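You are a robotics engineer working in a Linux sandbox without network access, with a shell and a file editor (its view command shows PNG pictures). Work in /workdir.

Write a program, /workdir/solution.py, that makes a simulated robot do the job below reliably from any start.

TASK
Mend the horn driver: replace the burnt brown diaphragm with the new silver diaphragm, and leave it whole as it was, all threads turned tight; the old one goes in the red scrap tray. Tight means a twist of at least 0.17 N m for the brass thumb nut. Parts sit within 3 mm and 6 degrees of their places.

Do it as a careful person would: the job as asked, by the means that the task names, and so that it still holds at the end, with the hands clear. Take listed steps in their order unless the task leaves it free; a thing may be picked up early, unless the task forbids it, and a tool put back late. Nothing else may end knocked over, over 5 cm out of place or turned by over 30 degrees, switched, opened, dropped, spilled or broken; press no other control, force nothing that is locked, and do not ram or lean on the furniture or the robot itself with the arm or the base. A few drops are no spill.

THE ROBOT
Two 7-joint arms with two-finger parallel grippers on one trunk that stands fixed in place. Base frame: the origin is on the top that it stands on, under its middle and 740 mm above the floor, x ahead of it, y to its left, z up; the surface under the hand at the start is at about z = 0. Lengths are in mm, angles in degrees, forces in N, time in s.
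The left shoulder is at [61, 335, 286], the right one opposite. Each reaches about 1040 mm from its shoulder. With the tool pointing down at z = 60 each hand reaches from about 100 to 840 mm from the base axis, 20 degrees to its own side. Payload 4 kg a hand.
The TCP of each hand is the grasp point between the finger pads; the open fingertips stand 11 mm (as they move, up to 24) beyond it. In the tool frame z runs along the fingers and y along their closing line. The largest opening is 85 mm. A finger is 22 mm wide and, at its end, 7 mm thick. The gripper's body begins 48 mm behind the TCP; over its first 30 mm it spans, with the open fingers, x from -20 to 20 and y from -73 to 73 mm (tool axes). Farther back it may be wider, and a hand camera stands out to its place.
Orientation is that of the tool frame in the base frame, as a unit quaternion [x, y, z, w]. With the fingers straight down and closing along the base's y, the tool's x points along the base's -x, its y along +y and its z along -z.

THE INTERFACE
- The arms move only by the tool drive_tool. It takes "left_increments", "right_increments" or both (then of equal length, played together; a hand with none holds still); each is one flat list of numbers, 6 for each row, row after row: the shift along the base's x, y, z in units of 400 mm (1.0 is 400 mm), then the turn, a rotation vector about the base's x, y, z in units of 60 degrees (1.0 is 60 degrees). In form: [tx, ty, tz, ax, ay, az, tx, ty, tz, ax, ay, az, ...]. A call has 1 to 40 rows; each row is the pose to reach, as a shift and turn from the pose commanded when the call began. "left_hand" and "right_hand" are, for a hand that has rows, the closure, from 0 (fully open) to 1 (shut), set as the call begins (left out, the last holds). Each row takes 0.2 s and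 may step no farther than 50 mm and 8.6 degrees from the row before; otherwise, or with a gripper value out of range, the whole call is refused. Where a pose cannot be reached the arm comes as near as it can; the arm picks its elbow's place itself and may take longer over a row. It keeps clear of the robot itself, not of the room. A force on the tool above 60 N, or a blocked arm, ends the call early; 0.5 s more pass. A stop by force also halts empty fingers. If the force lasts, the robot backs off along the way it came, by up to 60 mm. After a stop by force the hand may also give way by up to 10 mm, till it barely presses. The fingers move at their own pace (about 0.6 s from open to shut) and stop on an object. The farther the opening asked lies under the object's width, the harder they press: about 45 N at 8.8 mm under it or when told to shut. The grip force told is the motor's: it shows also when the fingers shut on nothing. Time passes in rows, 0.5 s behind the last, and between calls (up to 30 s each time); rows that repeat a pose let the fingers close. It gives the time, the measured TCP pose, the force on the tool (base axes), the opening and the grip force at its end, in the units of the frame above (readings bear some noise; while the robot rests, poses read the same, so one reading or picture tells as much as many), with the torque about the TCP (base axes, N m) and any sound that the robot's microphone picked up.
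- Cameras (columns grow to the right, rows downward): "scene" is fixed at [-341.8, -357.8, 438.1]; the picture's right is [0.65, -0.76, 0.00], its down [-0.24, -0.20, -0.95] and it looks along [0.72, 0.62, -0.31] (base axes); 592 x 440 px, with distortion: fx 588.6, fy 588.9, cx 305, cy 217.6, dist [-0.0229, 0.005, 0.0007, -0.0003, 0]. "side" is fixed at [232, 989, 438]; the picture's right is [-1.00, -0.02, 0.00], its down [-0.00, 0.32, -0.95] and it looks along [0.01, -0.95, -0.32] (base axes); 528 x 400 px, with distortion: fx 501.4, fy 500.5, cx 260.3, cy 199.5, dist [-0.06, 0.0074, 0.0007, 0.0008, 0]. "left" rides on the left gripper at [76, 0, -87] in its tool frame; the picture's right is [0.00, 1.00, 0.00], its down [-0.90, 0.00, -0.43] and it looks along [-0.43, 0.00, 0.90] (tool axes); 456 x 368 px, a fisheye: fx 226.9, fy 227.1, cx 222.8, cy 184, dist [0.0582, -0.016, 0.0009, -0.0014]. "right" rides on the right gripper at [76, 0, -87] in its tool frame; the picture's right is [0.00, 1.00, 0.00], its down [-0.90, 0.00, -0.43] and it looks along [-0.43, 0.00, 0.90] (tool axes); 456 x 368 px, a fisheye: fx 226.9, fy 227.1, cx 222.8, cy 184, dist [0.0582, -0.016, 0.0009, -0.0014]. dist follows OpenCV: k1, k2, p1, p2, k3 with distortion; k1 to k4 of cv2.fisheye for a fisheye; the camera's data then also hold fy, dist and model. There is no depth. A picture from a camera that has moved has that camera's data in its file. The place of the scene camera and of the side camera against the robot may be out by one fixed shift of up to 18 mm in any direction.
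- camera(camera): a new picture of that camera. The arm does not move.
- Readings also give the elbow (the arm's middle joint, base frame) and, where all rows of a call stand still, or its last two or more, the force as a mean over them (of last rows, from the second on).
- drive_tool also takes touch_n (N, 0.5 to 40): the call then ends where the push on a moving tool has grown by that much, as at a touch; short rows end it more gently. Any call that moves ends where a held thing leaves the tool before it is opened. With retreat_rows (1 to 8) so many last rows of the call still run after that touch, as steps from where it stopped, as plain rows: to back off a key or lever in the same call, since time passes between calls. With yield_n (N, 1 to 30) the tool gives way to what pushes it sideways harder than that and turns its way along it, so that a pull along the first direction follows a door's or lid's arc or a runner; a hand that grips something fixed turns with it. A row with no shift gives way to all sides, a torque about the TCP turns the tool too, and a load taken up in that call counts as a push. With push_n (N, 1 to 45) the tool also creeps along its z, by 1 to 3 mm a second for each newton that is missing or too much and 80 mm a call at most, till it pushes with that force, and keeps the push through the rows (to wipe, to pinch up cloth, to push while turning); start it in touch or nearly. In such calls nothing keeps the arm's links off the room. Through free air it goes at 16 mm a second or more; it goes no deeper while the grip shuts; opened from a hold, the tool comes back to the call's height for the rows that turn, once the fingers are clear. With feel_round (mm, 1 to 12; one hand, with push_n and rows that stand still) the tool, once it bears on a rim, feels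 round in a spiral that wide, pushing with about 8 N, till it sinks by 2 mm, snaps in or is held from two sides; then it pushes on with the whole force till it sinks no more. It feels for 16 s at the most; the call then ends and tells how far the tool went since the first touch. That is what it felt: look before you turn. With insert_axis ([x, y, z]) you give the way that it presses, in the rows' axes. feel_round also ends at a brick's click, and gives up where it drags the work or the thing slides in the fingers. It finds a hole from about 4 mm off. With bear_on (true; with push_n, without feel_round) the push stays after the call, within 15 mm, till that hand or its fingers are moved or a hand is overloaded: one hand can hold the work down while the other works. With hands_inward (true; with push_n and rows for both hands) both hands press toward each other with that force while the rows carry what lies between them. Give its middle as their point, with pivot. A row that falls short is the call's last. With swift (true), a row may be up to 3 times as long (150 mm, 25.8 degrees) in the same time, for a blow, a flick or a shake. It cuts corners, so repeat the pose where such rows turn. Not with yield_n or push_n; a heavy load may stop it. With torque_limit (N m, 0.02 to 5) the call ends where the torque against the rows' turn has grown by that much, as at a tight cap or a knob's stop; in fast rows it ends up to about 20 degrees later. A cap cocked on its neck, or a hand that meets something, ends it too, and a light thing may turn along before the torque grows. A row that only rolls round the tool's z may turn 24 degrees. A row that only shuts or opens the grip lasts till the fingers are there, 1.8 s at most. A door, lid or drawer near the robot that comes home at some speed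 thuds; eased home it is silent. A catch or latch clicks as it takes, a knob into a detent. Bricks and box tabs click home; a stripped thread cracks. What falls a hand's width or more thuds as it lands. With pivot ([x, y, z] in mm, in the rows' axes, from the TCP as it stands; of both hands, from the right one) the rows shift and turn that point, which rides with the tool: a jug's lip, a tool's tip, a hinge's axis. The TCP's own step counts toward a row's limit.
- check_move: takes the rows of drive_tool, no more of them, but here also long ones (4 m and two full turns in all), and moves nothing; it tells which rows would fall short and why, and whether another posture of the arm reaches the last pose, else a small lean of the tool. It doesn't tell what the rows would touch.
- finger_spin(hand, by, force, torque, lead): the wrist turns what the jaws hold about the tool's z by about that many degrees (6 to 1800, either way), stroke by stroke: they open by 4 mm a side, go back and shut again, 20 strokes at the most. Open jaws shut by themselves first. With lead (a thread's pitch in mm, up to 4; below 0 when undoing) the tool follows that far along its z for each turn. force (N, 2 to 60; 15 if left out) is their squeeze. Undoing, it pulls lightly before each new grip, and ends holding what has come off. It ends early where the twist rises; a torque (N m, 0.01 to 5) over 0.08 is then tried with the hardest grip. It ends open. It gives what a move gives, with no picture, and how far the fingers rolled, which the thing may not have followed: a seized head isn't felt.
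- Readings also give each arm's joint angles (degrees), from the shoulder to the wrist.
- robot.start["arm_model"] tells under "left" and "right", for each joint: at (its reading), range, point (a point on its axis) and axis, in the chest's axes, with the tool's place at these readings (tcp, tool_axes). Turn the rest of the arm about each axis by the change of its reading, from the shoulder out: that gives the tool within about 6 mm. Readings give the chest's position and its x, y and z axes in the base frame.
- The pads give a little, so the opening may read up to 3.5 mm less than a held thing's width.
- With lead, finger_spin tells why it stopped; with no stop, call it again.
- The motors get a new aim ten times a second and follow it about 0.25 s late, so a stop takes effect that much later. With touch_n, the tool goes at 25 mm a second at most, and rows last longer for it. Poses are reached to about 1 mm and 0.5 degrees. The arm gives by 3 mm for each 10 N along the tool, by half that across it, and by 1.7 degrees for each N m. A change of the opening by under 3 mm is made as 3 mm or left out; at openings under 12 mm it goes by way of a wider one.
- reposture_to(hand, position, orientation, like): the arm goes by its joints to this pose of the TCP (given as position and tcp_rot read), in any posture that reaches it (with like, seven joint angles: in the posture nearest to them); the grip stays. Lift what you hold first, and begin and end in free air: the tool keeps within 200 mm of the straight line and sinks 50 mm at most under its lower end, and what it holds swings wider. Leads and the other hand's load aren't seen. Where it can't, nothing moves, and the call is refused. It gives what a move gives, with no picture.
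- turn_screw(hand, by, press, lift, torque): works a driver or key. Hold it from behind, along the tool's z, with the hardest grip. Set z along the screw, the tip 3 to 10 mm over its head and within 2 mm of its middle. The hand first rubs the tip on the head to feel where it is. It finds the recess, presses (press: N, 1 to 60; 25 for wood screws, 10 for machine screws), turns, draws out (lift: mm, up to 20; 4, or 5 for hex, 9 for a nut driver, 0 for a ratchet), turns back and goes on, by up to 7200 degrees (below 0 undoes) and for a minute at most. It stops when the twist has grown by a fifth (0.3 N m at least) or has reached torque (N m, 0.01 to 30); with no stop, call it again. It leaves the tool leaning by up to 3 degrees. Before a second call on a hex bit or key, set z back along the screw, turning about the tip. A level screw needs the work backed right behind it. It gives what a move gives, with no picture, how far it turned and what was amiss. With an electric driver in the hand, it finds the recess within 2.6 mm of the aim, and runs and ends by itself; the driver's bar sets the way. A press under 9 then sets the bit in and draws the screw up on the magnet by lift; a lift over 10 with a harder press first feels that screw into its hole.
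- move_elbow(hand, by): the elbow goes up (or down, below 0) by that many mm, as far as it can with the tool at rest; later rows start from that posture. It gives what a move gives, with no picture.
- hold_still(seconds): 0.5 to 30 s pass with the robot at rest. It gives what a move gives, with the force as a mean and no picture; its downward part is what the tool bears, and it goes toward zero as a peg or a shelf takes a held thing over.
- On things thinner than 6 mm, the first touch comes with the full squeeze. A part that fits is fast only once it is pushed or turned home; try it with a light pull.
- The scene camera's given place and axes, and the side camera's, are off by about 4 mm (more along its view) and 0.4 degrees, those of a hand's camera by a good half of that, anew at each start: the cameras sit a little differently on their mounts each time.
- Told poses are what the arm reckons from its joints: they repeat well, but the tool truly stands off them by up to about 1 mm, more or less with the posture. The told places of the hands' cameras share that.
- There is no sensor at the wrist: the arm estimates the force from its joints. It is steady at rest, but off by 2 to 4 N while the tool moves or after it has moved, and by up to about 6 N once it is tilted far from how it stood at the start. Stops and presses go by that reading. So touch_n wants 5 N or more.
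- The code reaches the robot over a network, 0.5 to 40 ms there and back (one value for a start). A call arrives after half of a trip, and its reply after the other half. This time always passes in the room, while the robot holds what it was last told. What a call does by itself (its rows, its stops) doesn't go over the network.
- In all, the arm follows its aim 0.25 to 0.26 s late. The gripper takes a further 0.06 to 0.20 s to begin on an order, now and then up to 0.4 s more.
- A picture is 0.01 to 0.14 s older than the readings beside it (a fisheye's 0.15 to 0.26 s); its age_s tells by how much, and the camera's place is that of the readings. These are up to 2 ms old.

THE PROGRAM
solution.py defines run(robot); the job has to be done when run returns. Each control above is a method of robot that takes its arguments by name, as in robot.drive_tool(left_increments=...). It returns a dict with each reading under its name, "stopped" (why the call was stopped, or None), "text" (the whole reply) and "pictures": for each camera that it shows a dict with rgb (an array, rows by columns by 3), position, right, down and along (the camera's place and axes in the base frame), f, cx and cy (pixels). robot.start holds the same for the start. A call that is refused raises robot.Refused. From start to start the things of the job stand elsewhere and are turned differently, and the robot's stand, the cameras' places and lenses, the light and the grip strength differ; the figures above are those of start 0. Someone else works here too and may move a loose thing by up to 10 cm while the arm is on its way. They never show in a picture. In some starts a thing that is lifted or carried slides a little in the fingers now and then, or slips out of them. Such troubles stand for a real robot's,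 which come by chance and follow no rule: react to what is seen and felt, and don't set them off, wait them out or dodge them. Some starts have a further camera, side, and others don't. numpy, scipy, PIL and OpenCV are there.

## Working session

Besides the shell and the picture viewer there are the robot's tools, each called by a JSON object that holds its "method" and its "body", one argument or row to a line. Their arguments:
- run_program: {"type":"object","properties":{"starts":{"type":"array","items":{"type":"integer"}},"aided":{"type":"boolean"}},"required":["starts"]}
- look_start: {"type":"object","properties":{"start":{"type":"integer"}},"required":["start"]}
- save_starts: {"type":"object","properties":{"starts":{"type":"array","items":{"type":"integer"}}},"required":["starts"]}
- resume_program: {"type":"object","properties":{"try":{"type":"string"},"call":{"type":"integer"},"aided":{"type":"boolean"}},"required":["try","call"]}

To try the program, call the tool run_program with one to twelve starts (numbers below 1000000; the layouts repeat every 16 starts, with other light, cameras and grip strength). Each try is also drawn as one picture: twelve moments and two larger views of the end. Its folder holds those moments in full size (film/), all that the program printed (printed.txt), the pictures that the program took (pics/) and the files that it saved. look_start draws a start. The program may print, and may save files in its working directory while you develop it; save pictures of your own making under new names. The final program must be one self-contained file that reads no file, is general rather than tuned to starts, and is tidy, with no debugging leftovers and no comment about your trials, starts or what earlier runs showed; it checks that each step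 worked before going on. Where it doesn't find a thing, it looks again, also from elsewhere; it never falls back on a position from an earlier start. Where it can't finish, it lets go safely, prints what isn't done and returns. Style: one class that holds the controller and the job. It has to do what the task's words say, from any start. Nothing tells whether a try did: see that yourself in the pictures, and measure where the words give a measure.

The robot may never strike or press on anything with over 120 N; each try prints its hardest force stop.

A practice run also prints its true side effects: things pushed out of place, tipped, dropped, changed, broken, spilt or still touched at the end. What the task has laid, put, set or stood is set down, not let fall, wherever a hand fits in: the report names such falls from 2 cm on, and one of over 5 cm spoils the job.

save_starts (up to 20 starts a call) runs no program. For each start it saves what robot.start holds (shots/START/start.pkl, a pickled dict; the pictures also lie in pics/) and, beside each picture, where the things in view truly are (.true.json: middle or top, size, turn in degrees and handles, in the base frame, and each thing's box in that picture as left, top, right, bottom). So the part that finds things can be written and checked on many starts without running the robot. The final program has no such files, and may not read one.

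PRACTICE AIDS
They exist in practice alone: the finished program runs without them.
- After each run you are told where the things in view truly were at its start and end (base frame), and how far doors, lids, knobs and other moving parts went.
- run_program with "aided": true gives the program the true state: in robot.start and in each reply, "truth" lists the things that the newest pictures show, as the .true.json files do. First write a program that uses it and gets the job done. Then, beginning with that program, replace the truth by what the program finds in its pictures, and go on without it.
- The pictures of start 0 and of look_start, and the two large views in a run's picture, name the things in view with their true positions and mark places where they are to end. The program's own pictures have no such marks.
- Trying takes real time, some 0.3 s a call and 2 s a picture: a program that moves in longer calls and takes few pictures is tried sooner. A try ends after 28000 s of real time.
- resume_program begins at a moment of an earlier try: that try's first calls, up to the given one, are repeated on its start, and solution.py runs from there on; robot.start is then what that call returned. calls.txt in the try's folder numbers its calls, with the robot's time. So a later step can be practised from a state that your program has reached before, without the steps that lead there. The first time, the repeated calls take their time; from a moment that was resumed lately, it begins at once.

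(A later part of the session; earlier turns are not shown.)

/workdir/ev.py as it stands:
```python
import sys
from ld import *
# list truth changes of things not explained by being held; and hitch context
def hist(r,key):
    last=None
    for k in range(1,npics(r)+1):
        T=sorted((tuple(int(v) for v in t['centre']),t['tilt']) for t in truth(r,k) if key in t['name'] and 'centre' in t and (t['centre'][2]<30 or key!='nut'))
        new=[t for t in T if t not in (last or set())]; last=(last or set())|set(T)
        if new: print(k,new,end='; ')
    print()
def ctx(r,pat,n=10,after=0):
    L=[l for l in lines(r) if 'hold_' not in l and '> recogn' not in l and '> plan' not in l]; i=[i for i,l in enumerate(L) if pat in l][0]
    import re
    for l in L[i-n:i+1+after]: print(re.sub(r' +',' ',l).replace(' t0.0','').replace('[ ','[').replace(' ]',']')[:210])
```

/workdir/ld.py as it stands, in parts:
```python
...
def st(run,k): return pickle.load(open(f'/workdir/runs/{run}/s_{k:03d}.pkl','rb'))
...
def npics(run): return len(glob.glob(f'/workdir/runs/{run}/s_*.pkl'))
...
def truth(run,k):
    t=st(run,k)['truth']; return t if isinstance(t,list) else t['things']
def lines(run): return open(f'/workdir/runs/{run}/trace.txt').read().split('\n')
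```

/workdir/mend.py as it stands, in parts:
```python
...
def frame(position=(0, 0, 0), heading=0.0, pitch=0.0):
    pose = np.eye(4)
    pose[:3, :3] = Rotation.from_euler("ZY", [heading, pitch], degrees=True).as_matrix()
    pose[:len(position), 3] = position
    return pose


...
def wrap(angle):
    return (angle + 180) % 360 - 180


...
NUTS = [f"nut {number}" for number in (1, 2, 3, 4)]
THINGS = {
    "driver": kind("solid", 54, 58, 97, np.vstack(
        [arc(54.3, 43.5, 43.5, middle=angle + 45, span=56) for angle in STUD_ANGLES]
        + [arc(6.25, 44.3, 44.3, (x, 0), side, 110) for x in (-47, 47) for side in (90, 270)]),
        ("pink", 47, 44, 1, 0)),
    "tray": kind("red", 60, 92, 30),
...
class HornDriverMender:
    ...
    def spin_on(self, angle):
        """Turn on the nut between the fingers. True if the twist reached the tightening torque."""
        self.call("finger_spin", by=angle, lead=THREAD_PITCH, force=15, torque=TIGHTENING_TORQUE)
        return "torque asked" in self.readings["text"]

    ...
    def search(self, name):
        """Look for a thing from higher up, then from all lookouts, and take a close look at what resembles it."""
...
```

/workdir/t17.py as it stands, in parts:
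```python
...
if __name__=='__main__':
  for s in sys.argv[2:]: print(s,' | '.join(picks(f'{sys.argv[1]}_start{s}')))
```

{"method": "run_program", "body": {
  "starts": [48,49,51,52,53,54,55,56,57,59,61,62],
  "aided": true
}}

```text
start 48: the program ran to its end; ended at 1856 s after 687 calls; force stops 0; side effects: none; picture: runs/016_start48/film.png
truly, at the start (base frame, mm): horn driver magnet middle [191.0, 131.0, 41.0], turned -115.0 degrees; new silver diaphragm middle [354.0, 288.0, 8.0], turned 84.0 degrees; blue clamp ring middle [191.0, 131.0, 61.0], turned -115.0 degrees; black back cover middle [191.0, 131.0, 74.0], turned -115.0 degrees; brass thumb nut middle [206.0, 88.0, 83.0], turned -115.0 degrees; brass thumb nut middle [234.0, 146.0, 83.0], turned -115.0 degrees; brass thumb nut middle [176.0, 174.0, 83.0], turned -115.0 degrees; brass thumb nut middle [148.0, 115.0, 83.0], turned -115.0 degrees; burnt brown diaphragm middle [191.0, 131.0, 51.0], turned -115.0 degrees; red scrap tray top [379.0, -9.0, 4.0], turned -12.0 degrees; red scrap tray middle [379.0, -9.0, 15.0], turned -12.0 degrees; leaflet middle [598.0, 157.0, 133.0], turned -90.0 degrees
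truly, at the end (base frame, mm): horn driver magnet middle [191.0, 131.0, 41.0], turned -115.0 degrees; new silver diaphragm middle [190.0, 131.0, 52.0], turned -115.0 degrees; blue clamp ring middle [190.0, 131.0, 61.0], turned -115.0 degrees; yellow damping pad middle [189.0, 130.0, 67.0], turned -116.0 degrees; black back cover middle [308.0, 113.0, 22.0], turned -96.0 degrees; brass thumb nut middle [205.0, -1.0, 13.0], turned 102.0 degrees; brass thumb nut middle [323.0, 164.0, 13.0], turned 90.0 degrees; brass thumb nut middle [252.0, 246.0, 13.0], turned 88.0 degrees; brass thumb nut middle [295.0, 114.0, 13.0], turned 49.0 degrees; burnt brown diaphragm middle [380.0, -10.0, 12.0], turned -120.0 degrees; red scrap tray top [379.0, -9.0, 4.0], turned -12.0 degrees
solution.py:1289: RuntimeWarning: invalid value encountered in arccos
  _log("= att None" if r is None else f"= att {middle('nut 1', r)} tilt {np.degrees(np.arccos(r[2, 2])):.0f} dir {bearing(r[:, 2]):.0f} {nut_overlap(a, r)[0]:.2f} {nut_overlap(b, r)[0]:.2f}"); return r
Hitch in 'fit the ring': the ring doesn't go down into its place
Hitch in 'fit the cover': the cover is not in the fingers
Hitch in 'fit the cover': no hand gets at the cover
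Hitch in 'fit the cover': no hand gets at the cover
Hitch in 'fit the cover': no hand gets at the cover
Hitch in 'fit the cover': no hand gets at the cover
Hitch in 'fit the cover': no hand gets at the cover
Hitch in 'fit the cover': no hand gets at the cover
Hitch in 'fit the cover': no hand gets at the cover
Not done: fit the cover; screw on nut 1; screw on nut 2; screw on nut 3; screw on nut 4; tighten the nuts.
687 calls 114 pics 1856s sim 2412s real

start 49: the program ran to its end; ended at 3331 s after 1277 calls; force stops 0; side effects: none; picture: runs/016_start49/film.png
truly, at the start (base frame, mm): horn driver magnet middle [585.0, -108.0, 41.0], turned 66.0 degrees; new silver diaphragm middle [456.0, 37.0, 8.0], turned -20.0 degrees; blue clamp ring middle [585.0, -108.0, 61.0], turned 66.0 degrees; black back cover middle [585.0, -108.0, 74.0], turned 66.0 degrees; brass thumb nut middle [568.0, -65.0, 83.0], turned 66.0 degrees; brass thumb nut middle [542.0, -125.0, 83.0], turned 66.0 degrees; brass thumb nut middle [601.0, -151.0, 83.0], turned 66.0 degrees; brass thumb nut middle [627.0, -91.0, 83.0], turned 66.0 degrees; burnt brown diaphragm middle [585.0, -108.0, 51.0], turned 66.0 degrees; red scrap tray top [979.0, 3.0, 4.0], turned -1.0 degrees; leaflet middle [690.0, 221.0, 133.0], turned -10.0 degrees
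truly, at the end (base frame, mm): horn driver magnet middle [584.0, -108.0, 41.0], turned 65.0 degrees; new silver diaphragm middle [585.0, -108.0, 51.0], turned 65.0 degrees; blue clamp ring middle [584.0, -108.0, 61.0], turned 65.0 degrees; black back cover middle [584.0, -107.0, 74.0], turned 65.0 degrees; brass thumb nut middle [568.0, -65.0, 83.0], turned 88.0 degrees; brass thumb nut middle [541.0, -124.0, 83.0], turned -88.0 degrees; brass thumb nut middle [600.0, -151.0, 83.0], turned -70.0 degrees; brass thumb nut middle [627.0, -92.0, 83.0], turned 43.0 degrees; burnt brown diaphragm middle [985.0, 2.0, 12.0], turned 24.0 degrees; red scrap tray top [979.0, 3.0, 4.0], turned -1.0 degrees
The horn driver is mended.
1277 calls 187 pics 3331s sim 4685s real

start 51: the program ran to its end; ended at 3169 s after 1188 calls; force stops 0; side effects: none; picture: runs/016_start51/film.png
truly, at the start (base frame, mm): horn driver magnet middle [317.0, 122.0, 41.0], turned -125.0 degrees; new silver diaphragm middle [344.0, 364.0, 8.0], turned -143.0 degrees; blue clamp ring middle [317.0, 122.0, 61.0], turned -125.0 degrees; black back cover middle [317.0, 122.0, 74.0], turned -125.0 degrees; brass thumb nut middle [325.0, 77.0, 83.0], turned -125.0 degrees; brass thumb nut middle [362.0, 130.0, 83.0], turned -125.0 degrees; brass thumb nut middle [309.0, 167.0, 83.0], turned -125.0 degrees; brass thumb nut middle [272.0, 114.0, 83.0], turned -125.0 degrees; burnt brown diaphragm middle [317.0, 122.0, 51.0], turned -125.0 degrees; red scrap tray top [302.0, -108.0, 4.0], turned -95.0 degrees; leaflet middle [588.0, 348.0, 133.0], turned -98.0 degrees; red scrap tray middle [302.0, -108.0, 15.0], turned -95.0 degrees; horn flare middle [645.0, -327.0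, 49.0], turned -95.0 degrees
truly, at the end (base frame, mm): horn driver magnet middle [316.0, 126.0, 41.0], turned -131.0 degrees; new silver diaphragm middle [315.0, 126.0, 51.0], turned -126.0 degrees; blue clamp ring middle [316.0, 126.0, 61.0], turned -131.0 degrees; black back cover middle [316.0, 127.0, 74.0], turned -131.0 degrees; brass thumb nut middle [319.0, 80.0, 83.0], turned 45.0 degrees; brass thumb nut middle [361.0, 129.0, 83.0], turned 54.0 degrees; brass thumb nut middle [312.0, 172.0, 83.0], turned -96.0 degrees; brass thumb nut middle [270.0, 123.0, 83.0], turned 45.0 degrees; burnt brown diaphragm middle [302.0, -108.0, 12.0], turned -59.0 degrees; red scrap tray top [302.0, -108.0, 4.0], turned -95.0 degrees
Hitch in 'fit the new diaphragm': the new diaphragm doesn't sit in its place
The horn driver is mended.
1188 calls 166 pics 3169s sim 5229s real

start 52: the program ran to its end; ended at 3634 s after 1448 calls; force stops 0; side effects: none; picture: runs/016_start52/film.png
truly, at the start (base frame, mm): horn driver magnet middle [250.0, 131.0, 41.0], turned -112.0 degrees; new silver diaphragm middle [231.0, 337.0, 8.0], turned 179.0 degrees; blue clamp ring middle [250.0, 131.0, 61.0], turned -112.0 degrees; black back cover middle [250.0, 131.0, 74.0], turned -112.0 degrees; brass thumb nut middle [268.0, 88.0, 83.0], turned -112.0 degrees; brass thumb nut middle [292.0, 149.0, 83.0], turned -112.0 degrees; brass thumb nut middle [232.0, 173.0, 83.0], turned -112.0 degrees; brass thumb nut middle [208.0, 113.0, 83.0], turned -112.0 degrees; burnt brown diaphragm middle [250.0, 131.0, 51.0], turned -112.0 degrees; red scrap tray top [347.0, -150.0, 4.0], turned -87.0 degrees; leaflet middle [505.0, 196.0, 133.0], turned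 -98.0 degrees; red scrap tray middle [347.0, -150.0, 15.0], turned -87.0 degrees
truly, at the end (base frame, mm): horn driver magnet middle [250.0, 132.0, 41.0], turned -113.0 degrees; new silver diaphragm middle [249.0, 132.0, 51.0], turned -112.0 degrees; blue clamp ring middle [250.0, 132.0, 61.0], turned -112.0 degrees; black back cover middle [250.0, 132.0, 74.0], turned -112.0 degrees; brass thumb nut middle [267.0, 89.0, 83.0], turned -117.0 degrees; brass thumb nut middle [292.0, 149.0, 83.0], turned -145.0 degrees; brass thumb nut middle [233.0, 174.0, 83.0], turned -120.0 degrees; brass thumb nut middle [207.0, 114.0, 83.0], turned -98.0 degrees; burnt brown diaphragm middle [348.0, -151.0, 12.0], turned -150.0 degrees
Hitch in 'screw on nut 4': the nut 4 is not in the fingers
Hitch in 'tighten the nuts': the right hand fell short of its pose
The horn driver is mended.
1448 calls 210 pics 3634s sim 5076s real

start 53: the program ran to its end; ended at 3381 s after 1310 calls; force stops 0; side effects: none; picture: runs/016_start53/film.png
truly, at the start (base frame, mm): horn driver magnet middle [277.0, 129.0, 41.0], turned -129.0 degrees; new silver diaphragm middle [247.0, 363.0, 8.0], turned -45.0 degrees; blue clamp ring middle [277.0, 129.0, 61.0], turned -129.0 degrees; black back cover middle [277.0, 129.0, 74.0], turned -129.0 degrees; brass thumb nut middle [281.0, 83.0, 83.0], turned -129.0 degrees; brass thumb nut middle [323.0, 134.0, 83.0], turned -129.0 degrees; brass thumb nut middle [272.0, 175.0, 83.0], turned -129.0 degrees; brass thumb nut middle [231.0, 125.0, 83.0], turned -129.0 degrees; burnt brown diaphragm middle [277.0, 129.0, 51.0], turned -129.0 degrees; red scrap tray top [217.0, -89.0, 4.0], turned -88.0 degrees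; leaflet middle [520.0, 351.0, 133.0], turned -103.0 degrees; red scrap tray middle [217.0, -89.0, 15.0], turned -88.0 degrees; horn flare middle [584.0, -267.0, 49.0], turned -88.0 degrees
truly, at the end (base frame, mm): horn driver magnet middle [277.0, 129.0, 41.0], turned -130.0 degrees; new silver diaphragm middle [277.0, 130.0, 51.0], turned -128.0 degrees; blue clamp ring middle [276.0, 129.0, 61.0], turned -130.0 degrees; black back cover middle [277.0, 128.0, 74.0], turned -130.0 degrees; brass thumb nut middle [281.0, 83.0, 83.0], turned 18.0 degrees; brass thumb nut middle [323.0, 133.0, 83.0], turned -130.0 degrees; brass thumb nut middle [273.0, 175.0, 83.0], turned 163.0 degrees; brass thumb nut middle [231.0, 125.0, 83.0], turned -170.0 degrees; burnt brown diaphragm middle [217.0, -89.0, 12.0], turned -120.0 degrees; red scrap tray top [217.0, -89.0, 4.0], turned -88.0 degrees
Hitch in 'tighten the nuts': nut 4 doesn't get tight
The horn driver is mended.
1310 calls 189 pics 3381s sim 5364s real

start 54: the program ran to its end; ended at 3970 s after 1615 calls; force stops 0; side effects: none; picture: runs/016_start54/film.png
truly, at the start (base frame, mm): horn driver magnet middle [243.0, 109.0, 41.0], turned 136.0 degrees; new silver diaphragm middle [412.0, 304.0, 8.0], turned 30.0 degrees; blue clamp ring middle [243.0, 109.0, 61.0], turned 136.0 degrees; black back cover middle [243.0, 109.0, 74.0], turned 136.0 degrees; brass thumb nut middle [197.0, 108.0, 83.0], turned 136.0 degrees; brass thumb nut middle [244.0, 63.0, 83.0], turned 136.0 degrees; brass thumb nut middle [289.0, 110.0, 83.0], turned 136.0 degrees; brass thumb nut middle [242.0, 155.0, 83.0], turned 136.0 degrees; burnt brown diaphragm middle [243.0, 109.0, 51.0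], turned 136.0 degrees; red scrap tray top [39.0, -148.0, 4.0], turned -137.0 degrees; leaflet middle [529.0, -33.0, 133.0], turned -156.0 degrees
truly, at the end (base frame, mm): horn driver magnet middle [243.0, 109.0, 41.0], turned 135.0 degrees; new silver diaphragm middle [242.0, 110.0, 51.0], turned 135.0 degrees; blue clamp ring middle [242.0, 110.0, 61.0], turned 135.0 degrees; black back cover middle [243.0, 110.0, 74.0], turned -45.0 degrees; brass thumb nut middle [197.0, 109.0, 83.0], turned 11.0 degrees; brass thumb nut middle [242.0, 63.0, 83.0], turned 61.0 degrees; brass thumb nut middle [289.0, 109.0, 83.0], turned 8.0 degrees; brass thumb nut middle [243.0, 155.0, 83.0], turned 4.0 degrees; burnt brown diaphragm middle [39.0, -149.0, 12.0], turned 60.0 degrees; red scrap tray top [39.0, -148.0, 4.0], turned -137.0 degrees
Hitch in 'take off the cover': the cover is not in the fingers
Hitch in 'screw on nut 3': the nut 3 is not in the fingers
Hitch in 'tighten the nuts': nut 3 doesn't get tight
The horn driver is mended.
1615 calls 237 pics 3970s sim 5776s real

start 55: the program ran to its end; ended at 3269 s after 1239 calls; force stops 0; side effects: none; picture: runs/016_start55/film.png
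truly, at the start (base frame, mm): horn driver magnet middle [304.0, 117.0, 41.0], turned -113.0 degrees; new silver diaphragm middle [206.0, 315.0, 8.0], turned 97.0 degrees; blue clamp ring middle [304.0, 117.0, 61.0], turned -113.0 degrees; black back cover middle [304.0, 117.0, 74.0], turned -113.0 degrees; brass thumb nut middle [321.0, 75.0, 83.0], turned -113.0 degrees; brass thumb nut middle [346.0, 134.0, 83.0], turned -113.0 degrees; brass thumb nut middle [286.0, 160.0, 83.0], turned -113.0 degrees; brass thumb nut middle [261.0, 100.0, 83.0], turned -113.0 degrees; burnt brown diaphragm middle [304.0, 117.0, 51.0], turned -113.0 degrees; red scrap tray top [277.0, -125.0, 4.0], turned -88.0 degrees; leaflet middle [572.0, 273.0, 133.0], turned -101.0 degrees; red scrap tray middle [277.0, -125.0, 15.0], turned -88.0 degrees
truly, at the end (base frame, mm): horn driver magnet middle [304.0, 118.0, 41.0], turned -114.0 degrees; new silver diaphragm middle [303.0, 117.0, 51.0], turned -113.0 degrees; blue clamp ring middle [304.0, 118.0, 61.0], turned -113.0 degrees; yellow damping pad middle [303.0, 118.0, 67.0], turned -113.0 degrees; black back cover middle [303.0, 118.0, 74.0], turned -114.0 degrees; brass thumb nut middle [321.0, 75.0, 83.0], turned 31.0 degrees; brass thumb nut middle [347.0, 135.0, 83.0], turned -121.0 degrees; brass thumb nut middle [287.0, 160.0, 83.0], turned -123.0 degrees; brass thumb nut middle [261.0, 101.0, 83.0], turned -99.0 degrees; burnt brown diaphragm middle [278.0, -125.0, 12.0], turned -150.0 degrees; red scrap tray top [277.0, -125.0, 4.0], turned -88.0 degrees
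solution.py:1289: RuntimeWarning: invalid value encountered in arccos
  _log("= att None" if r is None else f"= att {middle('nut 1', r)} tilt {np.degrees(np.arccos(r[2, 2])):.0f} dir {bearing(r[:, 2]):.0f} {nut_overlap(a, r)[0]:.2f} {nut_overlap(b, r)[0]:.2f}"); return r
The horn driver is mended.
1239 calls 180 pics 3269s sim 4551s real

start 56: the program ran to its end; ended at 3413 s after 1338 calls; force stops 0; side effects: none; picture: runs/016_start56/film.png
truly, at the start (base frame, mm): horn driver magnet middle [564.0, -61.0, 41.0], turned -34.0 degrees; new silver diaphragm middle [265.0, -120.0, 8.0], turned -149.0 degrees; blue clamp ring middle [564.0, -61.0, 61.0], turned -34.0 degrees; black back cover middle [564.0, -61.0, 74.0], turned -34.0 degrees; brass thumb nut middle [609.0, -52.0, 83.0], turned -34.0 degrees; brass thumb nut middle [556.0, -16.0, 83.0], turned -34.0 degrees; brass thumb nut middle [519.0, -69.0, 83.0], turned -34.0 degrees; brass thumb nut middle [573.0, -106.0, 83.0], turned -34.0 degrees; burnt brown diaphragm middle [564.0, -61.0, 51.0], turned -34.0 degrees; red scrap tray top [853.0, -70.0, 4.0], turned -1.0 degrees; leaflet middle [405.0, 223.0, 133.0], turned 4.0 degrees
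truly, at the end (base frame, mm): horn driver magnet middle [564.0, -60.0, 41.0], turned -35.0 degrees; new silver diaphragm middle [564.0, -61.0, 51.0], turned -33.0 degrees; blue clamp ring middle [564.0, -61.0, 61.0], turned -35.0 degrees; black back cover middle [564.0, -60.0, 74.0], turned -35.0 degrees; brass thumb nut middle [610.0, -52.0, 83.0], turned -87.0 degrees; brass thumb nut middle [556.0, -15.0, 83.0], turned 120.0 degrees; brass thumb nut middle [519.0, -68.0, 83.0], turned 106.0 degrees; brass thumb nut middle [573.0, -106.0, 83.0], turned 74.0 degrees; burnt brown diaphragm middle [858.0, -66.0, 12.0], turned 30.0 degrees; red scrap tray top [853.0, -70.0, 4.0], turned -1.0 degrees
Hitch in 'fit the new diaphragm': the new diaphragm is not in the fingers
Hitch in 'screw on nut 2': the nut 2 is not in the fingers
The horn driver is mended.
1338 calls 209 pics 3413s sim 4823s real

start 57: the program ran to its end; ended at 3227 s after 1170 calls; force stops 0; side effects: none; picture: runs/016_start57/film.png
truly, at the start (base frame, mm): horn driver magnet middle [600.0, -16.0, 41.0], turned 40.0 degrees; new silver diaphragm middle [759.0, -20.0, 8.0], turned -41.0 degrees; blue clamp ring middle [600.0, -16.0, 61.0], turned 40.0 degrees; black back cover middle [600.0, -16.0, 74.0], turned 40.0 degrees; brass thumb nut middle [604.0, 30.0, 83.0], turned 40.0 degrees; brass thumb nut middle [554.0, -11.0, 83.0], turned 40.0 degrees; brass thumb nut middle [595.0, -61.0, 83.0], turned 40.0 degrees; brass thumb nut middle [645.0, -20.0, 83.0], turned 40.0 degrees; burnt brown diaphragm middle [600.0, -16.0, 51.0], turned 40.0 degrees; red scrap tray top [978.0, 24.0, 4.0], turned 4.0 degrees; leaflet middle [640.0, 308.0, 133.0], turned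 9.0 degrees
truly, at the end (base frame, mm): horn driver magnet middle [599.0, -15.0, 41.0], turned 39.0 degrees; new silver diaphragm middle [600.0, -14.0, 51.0], turned 40.0 degrees; blue clamp ring middle [600.0, -15.0, 61.0], turned 39.0 degrees; black back cover middle [600.0, -15.0, 74.0], turned 39.0 degrees; brass thumb nut middle [604.0, 31.0, 83.0], turned 55.0 degrees; brass thumb nut middle [554.0, -11.0, 83.0], turned 56.0 degrees; brass thumb nut middle [595.0, -61.0, 83.0], turned -95.0 degrees; brass thumb nut middle [645.0, -20.0, 83.0], turned 20.0 degrees; burnt brown diaphragm middle [987.0, 21.0, 12.0], turned 24.0 degrees; red scrap tray top [978.0, 24.0, 4.0], turned 4.0 degrees
The horn driver is mended.
1170 calls 183 pics 3227s sim 4489s real

start 59: the program ran to its end; ended at 3195 s after 1205 calls; force stops 0; side effects: none; picture: runs/016_start59/film.png
truly, at the start (base frame, mm): horn driver magnet middle [582.0, 12.0, 41.0], turned -41.0 degrees; new silver diaphragm middle [356.0, -81.0, 8.0], turned 39.0 degrees; blue clamp ring middle [582.0, 12.0, 61.0], turned -41.0 degrees; black back cover middle [582.0, 12.0, 74.0], turned -41.0 degrees; brass thumb nut middle [627.0, 15.0, 83.0], turned -41.0 degrees; brass thumb nut middle [578.0, 58.0, 83.0], turned -41.0 degrees; brass thumb nut middle [536.0, 8.0, 83.0], turned -41.0 degrees; brass thumb nut middle [585.0, -34.0, 83.0], turned -41.0 degrees; burnt brown diaphragm middle [582.0, 12.0, 51.0], turned -41.0 degrees; red scrap tray top [864.0, -58.0, 4.0], turned -5.0 degrees; leaflet middle [565.0, 285.0, 133.0], turned -16.0 degrees
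truly, at the end (base frame, mm): horn driver magnet middle [582.0, 12.0, 41.0], turned -41.0 degrees; new silver diaphragm middle [582.0, 12.0, 51.0], turned -42.0 degrees; blue clamp ring middle [582.0, 12.0, 61.0], turned -41.0 degrees; black back cover middle [582.0, 12.0, 74.0], turned -41.0 degrees; brass thumb nut middle [627.0, 15.0, 83.0], turned 119.0 degrees; brass thumb nut middle [578.0, 57.0, 83.0], turned 153.0 degrees; brass thumb nut middle [536.0, 9.0, 83.0], turned 144.0 degrees; brass thumb nut middle [585.0, -34.0, 83.0], turned 126.0 degrees; burnt brown diaphragm middle [870.0, -55.0, 12.0], turned -122.0 degrees; red scrap tray top [864.0, -58.0, 4.0], turned -5.0 degrees
The horn driver is mended.
1205 calls 182 pics 3195s sim 4528s real

start 61: the program ran to its end; ended at 3091 s after 1162 calls; force stops 0; side effects: none; picture: runs/016_start61/film.png
truly, at the start (base frame, mm): horn driver magnet middle [521.0, 125.0, 41.0], turned 53.0 degrees; new silver diaphragm middle [604.0, -107.0, 8.0], turned -5.0 degrees; blue clamp ring middle [521.0, 125.0, 61.0], turned 53.0 degrees; black back cover middle [521.0, 125.0, 74.0], turned 53.0 degrees; brass thumb nut middle [514.0, 171.0, 83.0], turned 53.0 degrees; brass thumb nut middle [475.0, 119.0, 83.0], turned 53.0 degrees; brass thumb nut middle [527.0, 80.0, 83.0], turned 53.0 degrees; brass thumb nut middle [566.0, 131.0, 83.0], turned 53.0 degrees; burnt brown diaphragm middle [521.0, 125.0, 51.0], turned 53.0 degrees; red scrap tray top [711.0, 154.0, 4.0], turned -173.0 degrees; leaflet middle [472.0, 362.0, 133.0], turned 16.0 degrees
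truly, at the end (base frame, mm): horn driver magnet middle [520.0, 126.0, 41.0], turned 52.0 degrees; new silver diaphragm middle [520.0, 126.0, 51.0], turned 52.0 degrees; blue clamp ring middle [521.0, 126.0, 61.0], turned 52.0 degrees; black back cover middle [519.0, 126.0, 74.0], turned 52.0 degrees; brass thumb nut middle [515.0, 171.0, 83.0], turned -84.0 degrees; brass thumb nut middle [475.0, 120.0, 83.0], turned -25.0 degrees; brass thumb nut middle [526.0, 80.0, 83.0], turned -19.0 degrees; brass thumb nut middle [566.0, 131.0, 83.0], turned -76.0 degrees; burnt brown diaphragm middle [713.0, 154.0, 12.0], turned -1.0 degrees; red scrap tray top [711.0, 154.0, 4.0], turned -173.0 degrees
The horn driver is mended.
1162 calls 173 pics 3091s sim 4642s real

start 62: the program ran to its end; ended at 3246 s after 1221 calls; force stops 0; side effects: none; picture: runs/016_start62/film.png
truly, at the start (base frame, mm): horn driver magnet middle [627.0, 50.0, 41.0], turned 12.0 degrees; new silver diaphragm middle [580.0, -186.0, 8.0], turned -150.0 degrees; blue clamp ring middle [627.0, 50.0, 61.0], turned 12.0 degrees; black back cover middle [627.0, 50.0, 74.0], turned 12.0 degrees; brass thumb nut middle [652.0, 88.0, 83.0], turned 12.0 degrees; brass thumb nut middle [588.0, 75.0, 83.0], turned 12.0 degrees; brass thumb nut middle [601.0, 12.0, 83.0], turned 12.0 degrees; brass thumb nut middle [665.0, 25.0, 83.0], turned 12.0 degrees; burnt brown diaphragm middle [627.0, 50.0, 51.0], turned 12.0 degrees; red scrap tray top [943.0, -61.0, 4.0], turned -2.0 degrees; leaflet middle [584.0, 250.0, 133.0], turned 0.0 degrees
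truly, at the end (base frame, mm): horn driver magnet middle [627.0, 50.0, 41.0], turned 12.0 degrees; new silver diaphragm middle [627.0, 50.0, 51.0], turned 12.0 degrees; blue clamp ring middle [627.0, 51.0, 61.0], turned 12.0 degrees; black back cover middle [627.0, 51.0, 74.0], turned 12.0 degrees; brass thumb nut middle [652.0, 88.0, 83.0], turned -16.0 degrees; brass thumb nut middle [588.0, 75.0, 83.0], turned 1.0 degrees; brass thumb nut middle [601.0, 12.0, 83.0], turned -16.0 degrees; brass thumb nut middle [665.0, 25.0, 83.0], turned -35.0 degrees; burnt brown diaphragm middle [951.0, -58.0, 12.0], turned -31.0 degrees; red scrap tray top [943.0, -61.0, 4.0], turned -2.0 degrees
solution.py:1289: RuntimeWarning: invalid value encountered in arccos
  _log("= att None" if r is None else f"= att {middle('nut 1', r)} tilt {np.degrees(np.arccos(r[2, 2])):.0f} dir {bearing(r[:, 2]):.0f} {nut_overlap(a, r)[0]:.2f} {nut_overlap(b, r)[0]:.2f}"); return r
The horn driver is mended.
1221 calls 189 pics 3246s sim 4795s real
```

```bash
cd /workdir; cat > t25.py <<'E'
from ev import *
import re
for s in sys.argv[2:]:
    r=f'{sys.argv[1]}_start{s}'; L=lines(r); o=''
    i0=[i for i,l in enumerate(L) if '> tighten' in l]
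    if not i0: continue
    for i in range(i0[0],len(L)):
        l=L[i]
        if '> tighten' in l: o+='\n  T'
        q=re.search(r'> reach_for \(nut (\d)',l)
        if q: o+=f' n{q[1]}:'
        q=re.search(r'rolled: (-?\d+)',l)
        if q: o+=q[1]+('!' if 'torque asked' in l else '')
        q=re.search(r'< hard_twist (\S+)',l)
        if q: o+=q[1].replace('0.','.')+','
    print(s,o)
E
python t25.py 016 49 51 52 53 54 55 56 57 59 61 62
```

```text
49 
  T n1:150 n2:150 n3:150 n4:150 n1:150 n2:150 n3:150 n4:150 n1:11! n2:92! n3:150 n4:42! n3:150 n3:2! n1:.10,.23,.09,.25,.30, n2:.19,.36, n3:.07,.15,.23, n4:.18,.20, n1:.44,.09, n2:.34,.25, n3:.29,-.02,-.05,.27,.16, n4:.12,.31,
51 
  T n1:150 n2:150 n3:150 n4:150 n1:150 n2:115! n3:150 n4:114! n1:2! n3:18! n1:.27,.52, n2:.30,.26, n3:.24,.16, n4:.29,.00,.13,-.05,.21,.02,.28,.35, n1:.25,.35, n2:.30,.26, n3:.12,.31, n4:.36,.39,
52 
  T n1:150 n2:150 n3:150 n4:150 n1:150 n2:150 n3:150 n4:150 n1:1! n2:150 n3:69! n4:2! n2:1! n1:.37,.18, n2:.36,.20, n3:.22,.06,.04,.13,.20,.19, n4:
  T n1:150 n2:1! n3:150 n4:19! n1:2! n3:1! n1:.33,.23, n2:.26,.42, n3:.10,.13,.16,.34, n4:.22,.17, n1:.30,.16, n2:.25,.19, n3:.33,.16, n4:.15,-.06,.27,.17,
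53 
  T n1:150 n2:150 n3:150 n4:150 n1:150 n2:110! n3:111! n4:115! n1:41! n1:.20,.31, n2:.36,.34, n3:.25,.34, n4:.03,.14,.04,-.01,.15,.11,.15,.13,
  T n1:0! n2:150 n3:1! n4:1! n2:0! n1:.23,.30, n2:.24,.21, n3:.26,.22, n4:.34,.34, n1:.08,.22,.23, n2:.34,.23, n3:.24,.29, n4:.25,.18,
54 
  T n1:150 n2:150 n3:150 n4:150 n1:150 n2:150 n3:150 n4:150 n1:1! n2:2! n3:150 n4:11! n3:1! n1:.14,.18,.22, n2:.20,.11,.01,.24,.27, n3:.12,.09,.17,.09,.13,.09,.20,.14,
  T n1:150 n2:1! n3:1! n4:150 n1:1! n4:1! n1:.13,.26, n2:.27,.24, n3:.31,.27, n4:.29,.31, n1:.06,.25,.26, n2:.10,.21,.23, n3:.23,.45, n4:.27,.29,
55 
  T n1:150 n2:150 n3:150 n4:150 n1:150 n2:110! n3:150 n4:150 n1:55! n3:70! n4:69! n1:.27,.12, n2:.16,.15,.34, n3:.14,.35, n4:.35,.41, n1:.18,.33, n2:.26,.04,.11,.27, n3:.19,.15,.04,.32,.24, n4:.39,.18,
56 
  T n1:150 n2:150 n3:150 n4:150 n1:150 n2:150 n3:150 n4:150 n1:69! n2:150 n3:70! n4:70! n2:2! n1:.34,.27, n2:.32,.25, n3:.18,.25, n4:.35,.35, n1:.40,.13, n2:.41,.20, n3:.17,.27, n4:.30,.28,
57 
  T n1:150 n2:150 n3:150 n4:150 n1:150 n2:150 n3:111! n4:110! n1:42! n2:11! n1:.30,.25, n2:.11,.16,.29, n3:.30,.28, n4:.21,.38, n1:.41,.25, n2:.22,.23, n3:.28,.38, n4:.29,.22,
59 
  T n1:150 n2:150 n3:150 n4:150 n1:150 n2:150 n3:150 n4:150 n1:114! n2:37! n3:69! n4:114! n1:.34,.29, n2:.35,.18, n3:.39,.35, n4:.31,.19, n1:.45,.31, n2:.20,.07,.20,.25, n3:.22,.33, n4:.22,.18,
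61 
  T n1:150 n2:150 n3:150 n4:150 n1:150 n2:150 n3:150 n4:114! n1:2! n2:1! n3:31! n1:.30,.09, n2:.35,.21, n3:.39,.15, n4:.12,.22,.32, n1:.41,.04, n2:.39,.27, n3:.35,.14, n4:.28,.28,
62 
  T n1:150 n2:150 n3:150 n4:150 n1:150 n2:150 n3:150 n4:150 n1:92! n2:45! n3:150 n4:41! n3:1! n1:.24,.30, n2:.29,.28, n3:.34,.09, n4:.28,.36, n1:.29,.14, n2:.50,.02, n3:.31,.33, n4:.31,.20,
```

```bash
cd /workdir; cat > t26.py <<'E'
from ev import *
import re
for s in sys.argv[2:]:
    r=f'{sys.argv[1]}_start{s}'; L=lines(r)
    i0=[i for i,l in enumerate(L) if '> tighten' in l]
    if not i0: continue
    o={n:'' for n in NUTS}; last={}; cur=None
    for i in range(i0[0],len(L)):
        l=L[i]
        q=re.search(r'> reach_for \((nut \d)',l)
        if q: cur=q[1]
        q=re.search(r'rolled: (-?\d+)',l)
        if q: o[cur]+=' S'+q[1]+('!' if 'torque asked' in l else '')
        q=re.search(r'< hard_twist (\S+)',l)
        if q: o[cur]+='h'
        q=re.search(r'PIC (\d+)',l)
        if q:
            S=st(r,int(q[1])); T=[t for t in truth(r,int(q[1])) if 'nut' in t['name']]; D=[t for t in truth(r,int(q[1])) if 'magnet' in t['name']]
            for n in NUTS:
                p=(S['loose']['driver']@frame(THINGS[n].seat))[:2,3]
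                t=[t for t in T if np.hypot(*(np.array(t['centre'][:2])-p))<8]
                if t and D:
                    y=t[0]['yaw']-D[0]['yaw']
                    if n in last and (abs(wrap(y-last[n]))>1.5 or not o[n].endswith(']')) and o[n] and (n!=cur or abs(wrap(y-last[n]))>1.5): o[n]+=f'[{-wrap(y-last[n]):.0f}]'; last[n]=y
                    last.setdefault(n,y)
    print(s); [print('   ',n,v) for n,v in o.items()]
E
python t26.py 016 49 52 53 54 55 61; python - <<'E'
from ev import *
L=lines('016_start54'); i=[i for i,l in enumerate(L) if "doesn't get tight" in l][0]
import re
for l in L[i-25:i]: print(re.sub(r' +',' ',l)[:170])
E
```

```text
49
    nut 1  S150[150] S150[150] S11![18]hhhhh[9]hh[2]
    nut 2  S150[150] S150[150] S92![91]hh[2]hh[2]
    nut 3  S150[150] S150[150] S150[12] S150[2] S2![-1]hhh[2]hhhhh[2]
    nut 4  S150[150] S150[150] S42![51]hh[11]hh
52
    nut 1  S150[149] S150[151] S1![4]hh[8] S150[1] S2![-8]hh[6]hh[2]
    nut 2  S150[150] S150[150] S150[24] S1![-4]hh[1] S1![1]hh[1]hh[1]
    nut 3  S150[150] S150[150] S69![91]hhhhhh[7] S150[15] S1![-0]hhhh[2]hh[1]
    nut 4  S150[150] S150[150] S2![10] S19![11]hh[2]hhhh[2]
53
    nut 1  S150[151] S150[149] S41![54]hh[15] S0![4]hh[2]hhh[3]
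    nut 2  S150[150] S110![165]hh[1] S150[1] S0![-0]hh[1]hh[1]
    nut 3  S150[150] S111![167]hh[11] S1![-3]hh[2]hh[1]
    nut 4  S150[150] S115![141]hhhhhhhh[24] S1![-0]hh[1]hh[2]
54
    nut 1  S150[150] S150[149] S1![8]hhh[14] S150[3] S1![-0]hh[1]hhh[1]
    nut 2  S150[149] S150[137] S2![-9]hhhhh[8] S1![-1]hh[1]hhh[2]
    nut 3  S150[151] S150[143] S150[2] S1![-0]hhhhhhhh[3] S1![-0]hh[1]hh[1]
    nut 4  S150[150] S150[150] S11![18] S150[6] S1![-0]hh[1]hh[2]
55
    nut 1  S150[150] S150[150] S55![57]hh[5]hh[2]
    nut 2  S150[150] S110![166]hhh[2]hhhh[2]
    nut 3  S150[150] S150[151] S70![84]hh[1]hhhhh[3]
    nut 4  S150[151] S150[150] S69![11]hh[1]hh
61
    nut 1  S150[150] S150[150] S2![16]hh[12]hh[2]
    nut 2  S150[151] S150[149] S1![8]hh[13]hh[5]
    nut 3  S150[150] S150[150] S31![42]hh[11]hh[2]
    nut 4  S150[150] S114![150]hhh[3]hh[2]
 < hard_twist 0.09
 > hard_twist (nut 3)
 #1347 3501s drive <243.3 64.5 108.5 h76.0 t0.3> F[-0.5 -0.5 -0.4] Tz-0.01 w22.1 g47.4 J[ 52 33 -18 104 14 45 -1] {'right_hand': 1.0}
 #1348 3503s drive <244.1 65.2 108.6 h60.4 t0.5> F[1.5 1.3 1.2] Tz0.22 w22.1 g47.9 J[ 55 32 -14 104 10 45 -14] 
 #1349 3505s drive <242.7 64.9 108.3 h60.4 t0.5> F[-0.7 0.2 1.8] Tz0.09 w31.7 g0.2 J[ 55 32 -14 104 10 45 -14] {'right_hand': 0.6235294117647059}
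 #1350 3506s drive <243.6 64.1 108.7 h75.6 t0.5> F[-1.8 0.4 0.2] Tz-0.02 w31.7 g0.2 J[ 52 33 -18 104 13 45 -1] 
 < hard_twist 0.13
 > hard_twist (nut 3)
 #1351 3507s drive <243.2 64.2 108.8 h75.8 t0.5> F[-2.7 1. 0.9] Tz-0.23 w22.1 g47.7 J[ 52 33 -18 104 13 45 -1] {'right_hand': 1.0}
 #1352 3510s drive <243.9 65.0 108.8 h60.0 t0.5> F[0.8 0.7 1.1] Tz0.22 w22.1 g47.5 J[ 55 32 -14 104 10 45 -14] 
 #1353 3511s drive <243.5 64.0 108.6 h60.0 t0.5> F[-0.9 0.2 0.9] Tz0.13 w31.7 g0.0 J[ 55 32 -14 105 10 44 -14] {'right_hand': 0.6235294117647059}
 #1354 3513s drive <243.4 64.0 108.8 h75.6 t0.4> F[-0.8 -0.2 0.2] Tz0.02 w31.7 g0.0 J[ 52 33 -18 104 13 45 -2] 
 < hard_twist 0.09
 > hard_twist (nut 3)
 #1355 3514s drive <243.3 64.1 108.8 h75.6 t0.4> F[-1. -0.2 0.4] Tz0.18 w22.1 g48.1 J[ 52 33 -18 104 13 45 -2] {'right_hand': 1.0}
 #1356 3517s drive <243.8 64.7 109.0 h59.5 t0.2> F[1.2 1.7 0. ] Tz0.22 w22.1 g48.1 J[ 55 32 -14 105 10 44 -15] 
 #1357 3518s drive <243.6 64.3 108.6 h59.5 t0.5> F[-1.1 0.2 0.9] Tz0.02 w31.7 g0.0 J[ 55 32 -14 104 10 45 -14] {'right_hand': 0.6235294117647059}
 #1358 3520s drive <243.1 64.3 108.9 h75.4 t0.1> F[-1.1 -1. 0.6] Tz-0.11 w31.7 g0.1 J[ 52 33 -18 105 14 45 -2] 
 < hard_twist 0.20
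 > hard_twist (nut 3)
 #1359 3521s drive <243.0 64.3 109.0 h75.4 t0.1> F[-1.9 -1.1 1.4] Tz0.11 w22.1 g47.5 J[ 52 33 -18 105 14 45 -2] {'right_hand': 1.0}
 #1360 3524s drive <243.4 64.2 109.1 h59.8 t0.4> F[0.1 2.6 1.4] Tz0.24 w22.1 g48.2 J[ 55 32 -14 105 10 44 -15] 
 #1361 3525s drive <243.3 63.9 108.9 h59.7 t0.3> F[-0.3 0.4 1.5] Tz0.1 w31.7 g0.1 J[ 55 32 -14 105 10 44 -14] {'right_hand': 0.6235294117647059}
 #1362 3526s drive <242.9 64.5 109.0 h75.2 t0.1> F[-2. -0.4 0.9] Tz-0.06 w31.7 g0.0 J[ 52 33 -18 105 14 45 -2] 
 < hard_twist 0.14
```

```bash
cd /workdir; cat > t27.py <<'E'
from ev import *
import re
A=[]
for s in sys.argv[2:]:
    r=f'{sys.argv[1]}_start{s}'; L=lines(r); R=[]
    for i,l in enumerate(L):
        if '> hard_twist' in l and '< hard_twist' in L[i+5]:
            T=[float(re.search(r'Tz(\S+)',x)[1]) for x in L[i+1:i+5]]; H=[float(re.search(r' h(\S+)',x)[1]) for x in L[i+1:i+5]]
            R.append(T+[float(re.search(r' g(\S+)',L[i+2])[1]),wrap(H[0]-H[1]),wrap(H[1]-H[2])])
    if not R: continue
    R=np.array(R); A.append(R)
    print(s,len(R),'closed %.2f±%.2f twisted %.2f±%.2f opened %.2f±%.2f back %.2f±%.2f grip %.1f±%.1f turn %.2f±%.2f spring %.2f±%.2f'%tuple(np.c_[R.mean(0),R.std(0)].ravel()),'drop %.2f±%.2f'%((R[:,1]-R[:,2]).mean(),(R[:,1]-R[:,2]).std()))
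A=np.vstack(A); print(np.corrcoef(A.T).round(2))
E
python t27.py 016 49 51 52 53 54 55 56 57 59 61 62; grep -h 'torque asked' runs/016_start54/trace.txt | head -3 | cut -c1-600
```

```text
49 23 closed -0.02±0.14 twisted 0.17±0.12 opened -0.02±0.08 back -0.05±0.06 grip 45.9±0.2 turn 15.50±0.20 spring 0.43±0.18 drop 0.20±0.12
51 22 closed 0.00±0.14 twisted 0.24±0.16 opened -0.01±0.08 back -0.01±0.07 grip 52.9±0.3 turn 15.50±0.22 spring 0.28±0.24 drop 0.24±0.13
52 30 closed -0.01±0.13 twisted 0.20±0.12 opened -0.01±0.08 back -0.04±0.09 grip 46.8±0.3 turn 15.55±0.17 spring 0.39±0.24 drop 0.21±0.10
53 31 closed -0.05±0.14 twisted 0.17±0.12 opened -0.05±0.05 back -0.06±0.05 grip 52.7±0.2 turn 15.48±0.22 spring 0.47±0.24 drop 0.22±0.10
54 34 closed 0.07±0.16 twisted 0.25±0.09 opened 0.05±0.08 back 0.04±0.08 grip 47.8±0.3 turn 15.64±0.22 spring 0.32±0.25 drop 0.20±0.09
55 22 closed 0.09±0.12 twisted 0.32±0.11 opened 0.09±0.06 back 0.06±0.06 grip 43.9±0.2 turn 15.55±0.23 spring 0.53±0.13 drop 0.23±0.11
56 16 closed -0.04±0.11 twisted 0.23±0.10 opened -0.05±0.06 back -0.05±0.06 grip 39.9±0.3 turn 15.44±0.21 spring 0.51±0.09 drop 0.28±0.08
57 17 closed -0.19±0.13 twisted 0.10±0.11 opened -0.17±0.10 back -0.24±0.09 grip 44.7±0.3 turn 15.41±0.22 spring 0.54±0.28 drop 0.27±0.07
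59 18 closed 0.04±0.10 twisted 0.33±0.09 opened 0.06±0.04 back 0.06±0.05 grip 45.8±0.3 turn 15.46±0.24 spring 0.44±0.26 drop 0.27±0.09
61 17 closed 0.23±0.14 twisted 0.43±0.10 opened 0.18±0.06 back 0.19±0.04 grip 51.8±0.3 turn 15.45±0.16 spring 0.52±0.15 drop 0.25±0.11
62 16 closed -0.02±0.11 twisted 0.20±0.15 opened -0.07±0.09 back -0.03±0.09 grip 52.8±0.3 turn 15.49±0.20 spring 0.52±0.09 drop 0.27±0.11
[[ 1.    0.28  0.36  0.44  0.08  0.1  -0.08]
 [ 0.28  1.    0.67  0.37  0.01 -0.18  0.14]
 [ 0.36  0.67  1.    0.55  0.04  0.06 -0.02]
 [ 0.44  0.37  0.55  1.    0.12  0.05  0.03]
 [ 0.08  0.01  0.04  0.12  1.    0.01 -0.11]
 [ 0.1  -0.18  0.06  0.05  0.01  1.   -0.46]
 [-0.08  0.14 -0.02  0.03 -0.11 -0.46  1.  ]]
  #1209 3251s finge <196.2 107.8 110.3 h63.3 t0.1> F[-0.4 -0.9  0.8] Tz0.07 w32.3 g0.0 J[ 65  34 -12 100   9  47 -17] {'by': 150, 'lead': 0.8, 'force': 15, 'torque': 0.26} STOP the twist at the wrist rose to the torque asked for TEXT fingers rolled: 1.0 strokes: 2 stopped: the twist at the wrist rose to the torque asked for
  #1221 3277s finge <288.8 110.2 109.4 h67.2 t0.3> F[-1.6 -1.2  0.4] Tz0.02 w32.8 g0.0 J[ 54  38 -12  92  10  50  -4] {'by': 150, 'lead': 0.8, 'force': 15, 'torque': 0.26} STOP the twist at the wrist rose to the torque asked for TEXT fingers rolled: 2.0 strokes: 2 stopped: the twist at the wrist rose to the torque asked for
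  #1248 3344s finge <241.6 154.5 109.6 h58.0 t0.4> F[ 0.1 -0.1  1.3] Tz0.03 w32.8 g0.0 J[ 62  40 -11  88   9  53 -18] {'by': 150, 'lead': 0.8, 'force': 15, 'torque': 0.26} STOP the twist at the wrist rose to the torque asked for TEXT fingers rolled: 11.0 strokes: 2 stopped: the twist at the wrist rose to the torque asked for
```

```bash
cd /workdir; python - <<'E'
from ev import *
import glob
for d in sorted(glob.glob('runs/013_start*')):
    r=d.split('/')[1]; P=open(d+'/printed.txt').read()
    if 'tight' not in P: continue
    k=npics(r); S=st(r,k); T=truth(r,k); D=[t for t in T if 'magnet' in t['name']][0]; o=[]
    for n in NUTS:
        p=(S['loose']['driver']@frame(THINGS[n].seat))[:2,3]
        o+=[(round(-wrap(t['yaw']-D['yaw'])),t['centre'][2]) for t in T if 'nut' in t['name'] and np.hypot(*(np.array(t['centre'][:2])-p))<8]
    print(r,o,[l for l in P.split('\n') if 'tight' in l])
print([t for t in T if 'nut' in t['name']][0])
E
```

```text
013_start11 [(-118, 83.0), (0, 83.0), (0, 83.0), (0, 83.0)] ['tight [0.34, 0.27, 0.27]', 'tight [0.28, 0.49, 0.34]']
013_start12 [(133, 83.0), (0, 83.0), (0, 83.0), (0, 83.0)] ['tight [0.34, 0.41, 0.48]', 'tight [0.28, 0.28, 0.27]']
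013_start18 [(91, 83.0), (0, 83.0), (0, 83.0), (0, 83.0)] ['tight [0.3, 0.3, 0.45]', 'tight [0.39, 0.3, 0.45]']
013_start20 [(49, 83.0), (0, 83.0), (0, 83.0), (0, 83.0)] ['tight [0.58, 0.58, 0.58]', 'tight [0.3, 0.54, 0.6]']
013_start3 [(37, 83.0), (0, 83.0), (0, 83.0), (0, 83.0)] ['tight [0.3, 0.0, 0.0]', 'tight [0.3, 0.36, 0.51]']
013_start5 [(94, 83.0), (0, 83.0), (0, 83.0), (0, 83.0)] ['tight [0.3, -0.06, 0.54]', 'tight [0.34, 0.28, 0.39]']
013_start6 [(98, 83.0), (0, 83.0), (0, 83.0), (0, 83.0)] ['tight [0.6, 0.33, 0.3]', 'tight [0.0, 0.0, 0.0]']
013_start8 [(-70, 83.0), (0, 83.0), (0, 83.0), (0, 83.0)] ['tight [0.27, 0.34, 0.34]', 'tight [0.4, 0.27, 0.34]']
013_start9 [(-61, 83.0), (0, 83.0), (0, 83.0), (0, 83.0)] ['tight [0.28, 0.28, 0.34]', 'tight [0.41, 0.28, 0.28]']
{'name': 'brass thumb nut', 'centre': [604.0, 30.0, 83.0], 'size': [22.0, 22.0, 25.0], 'yaw': 101.0, 'tilt': 0, 'foot_top_z': [71.0, 96.0]}
```

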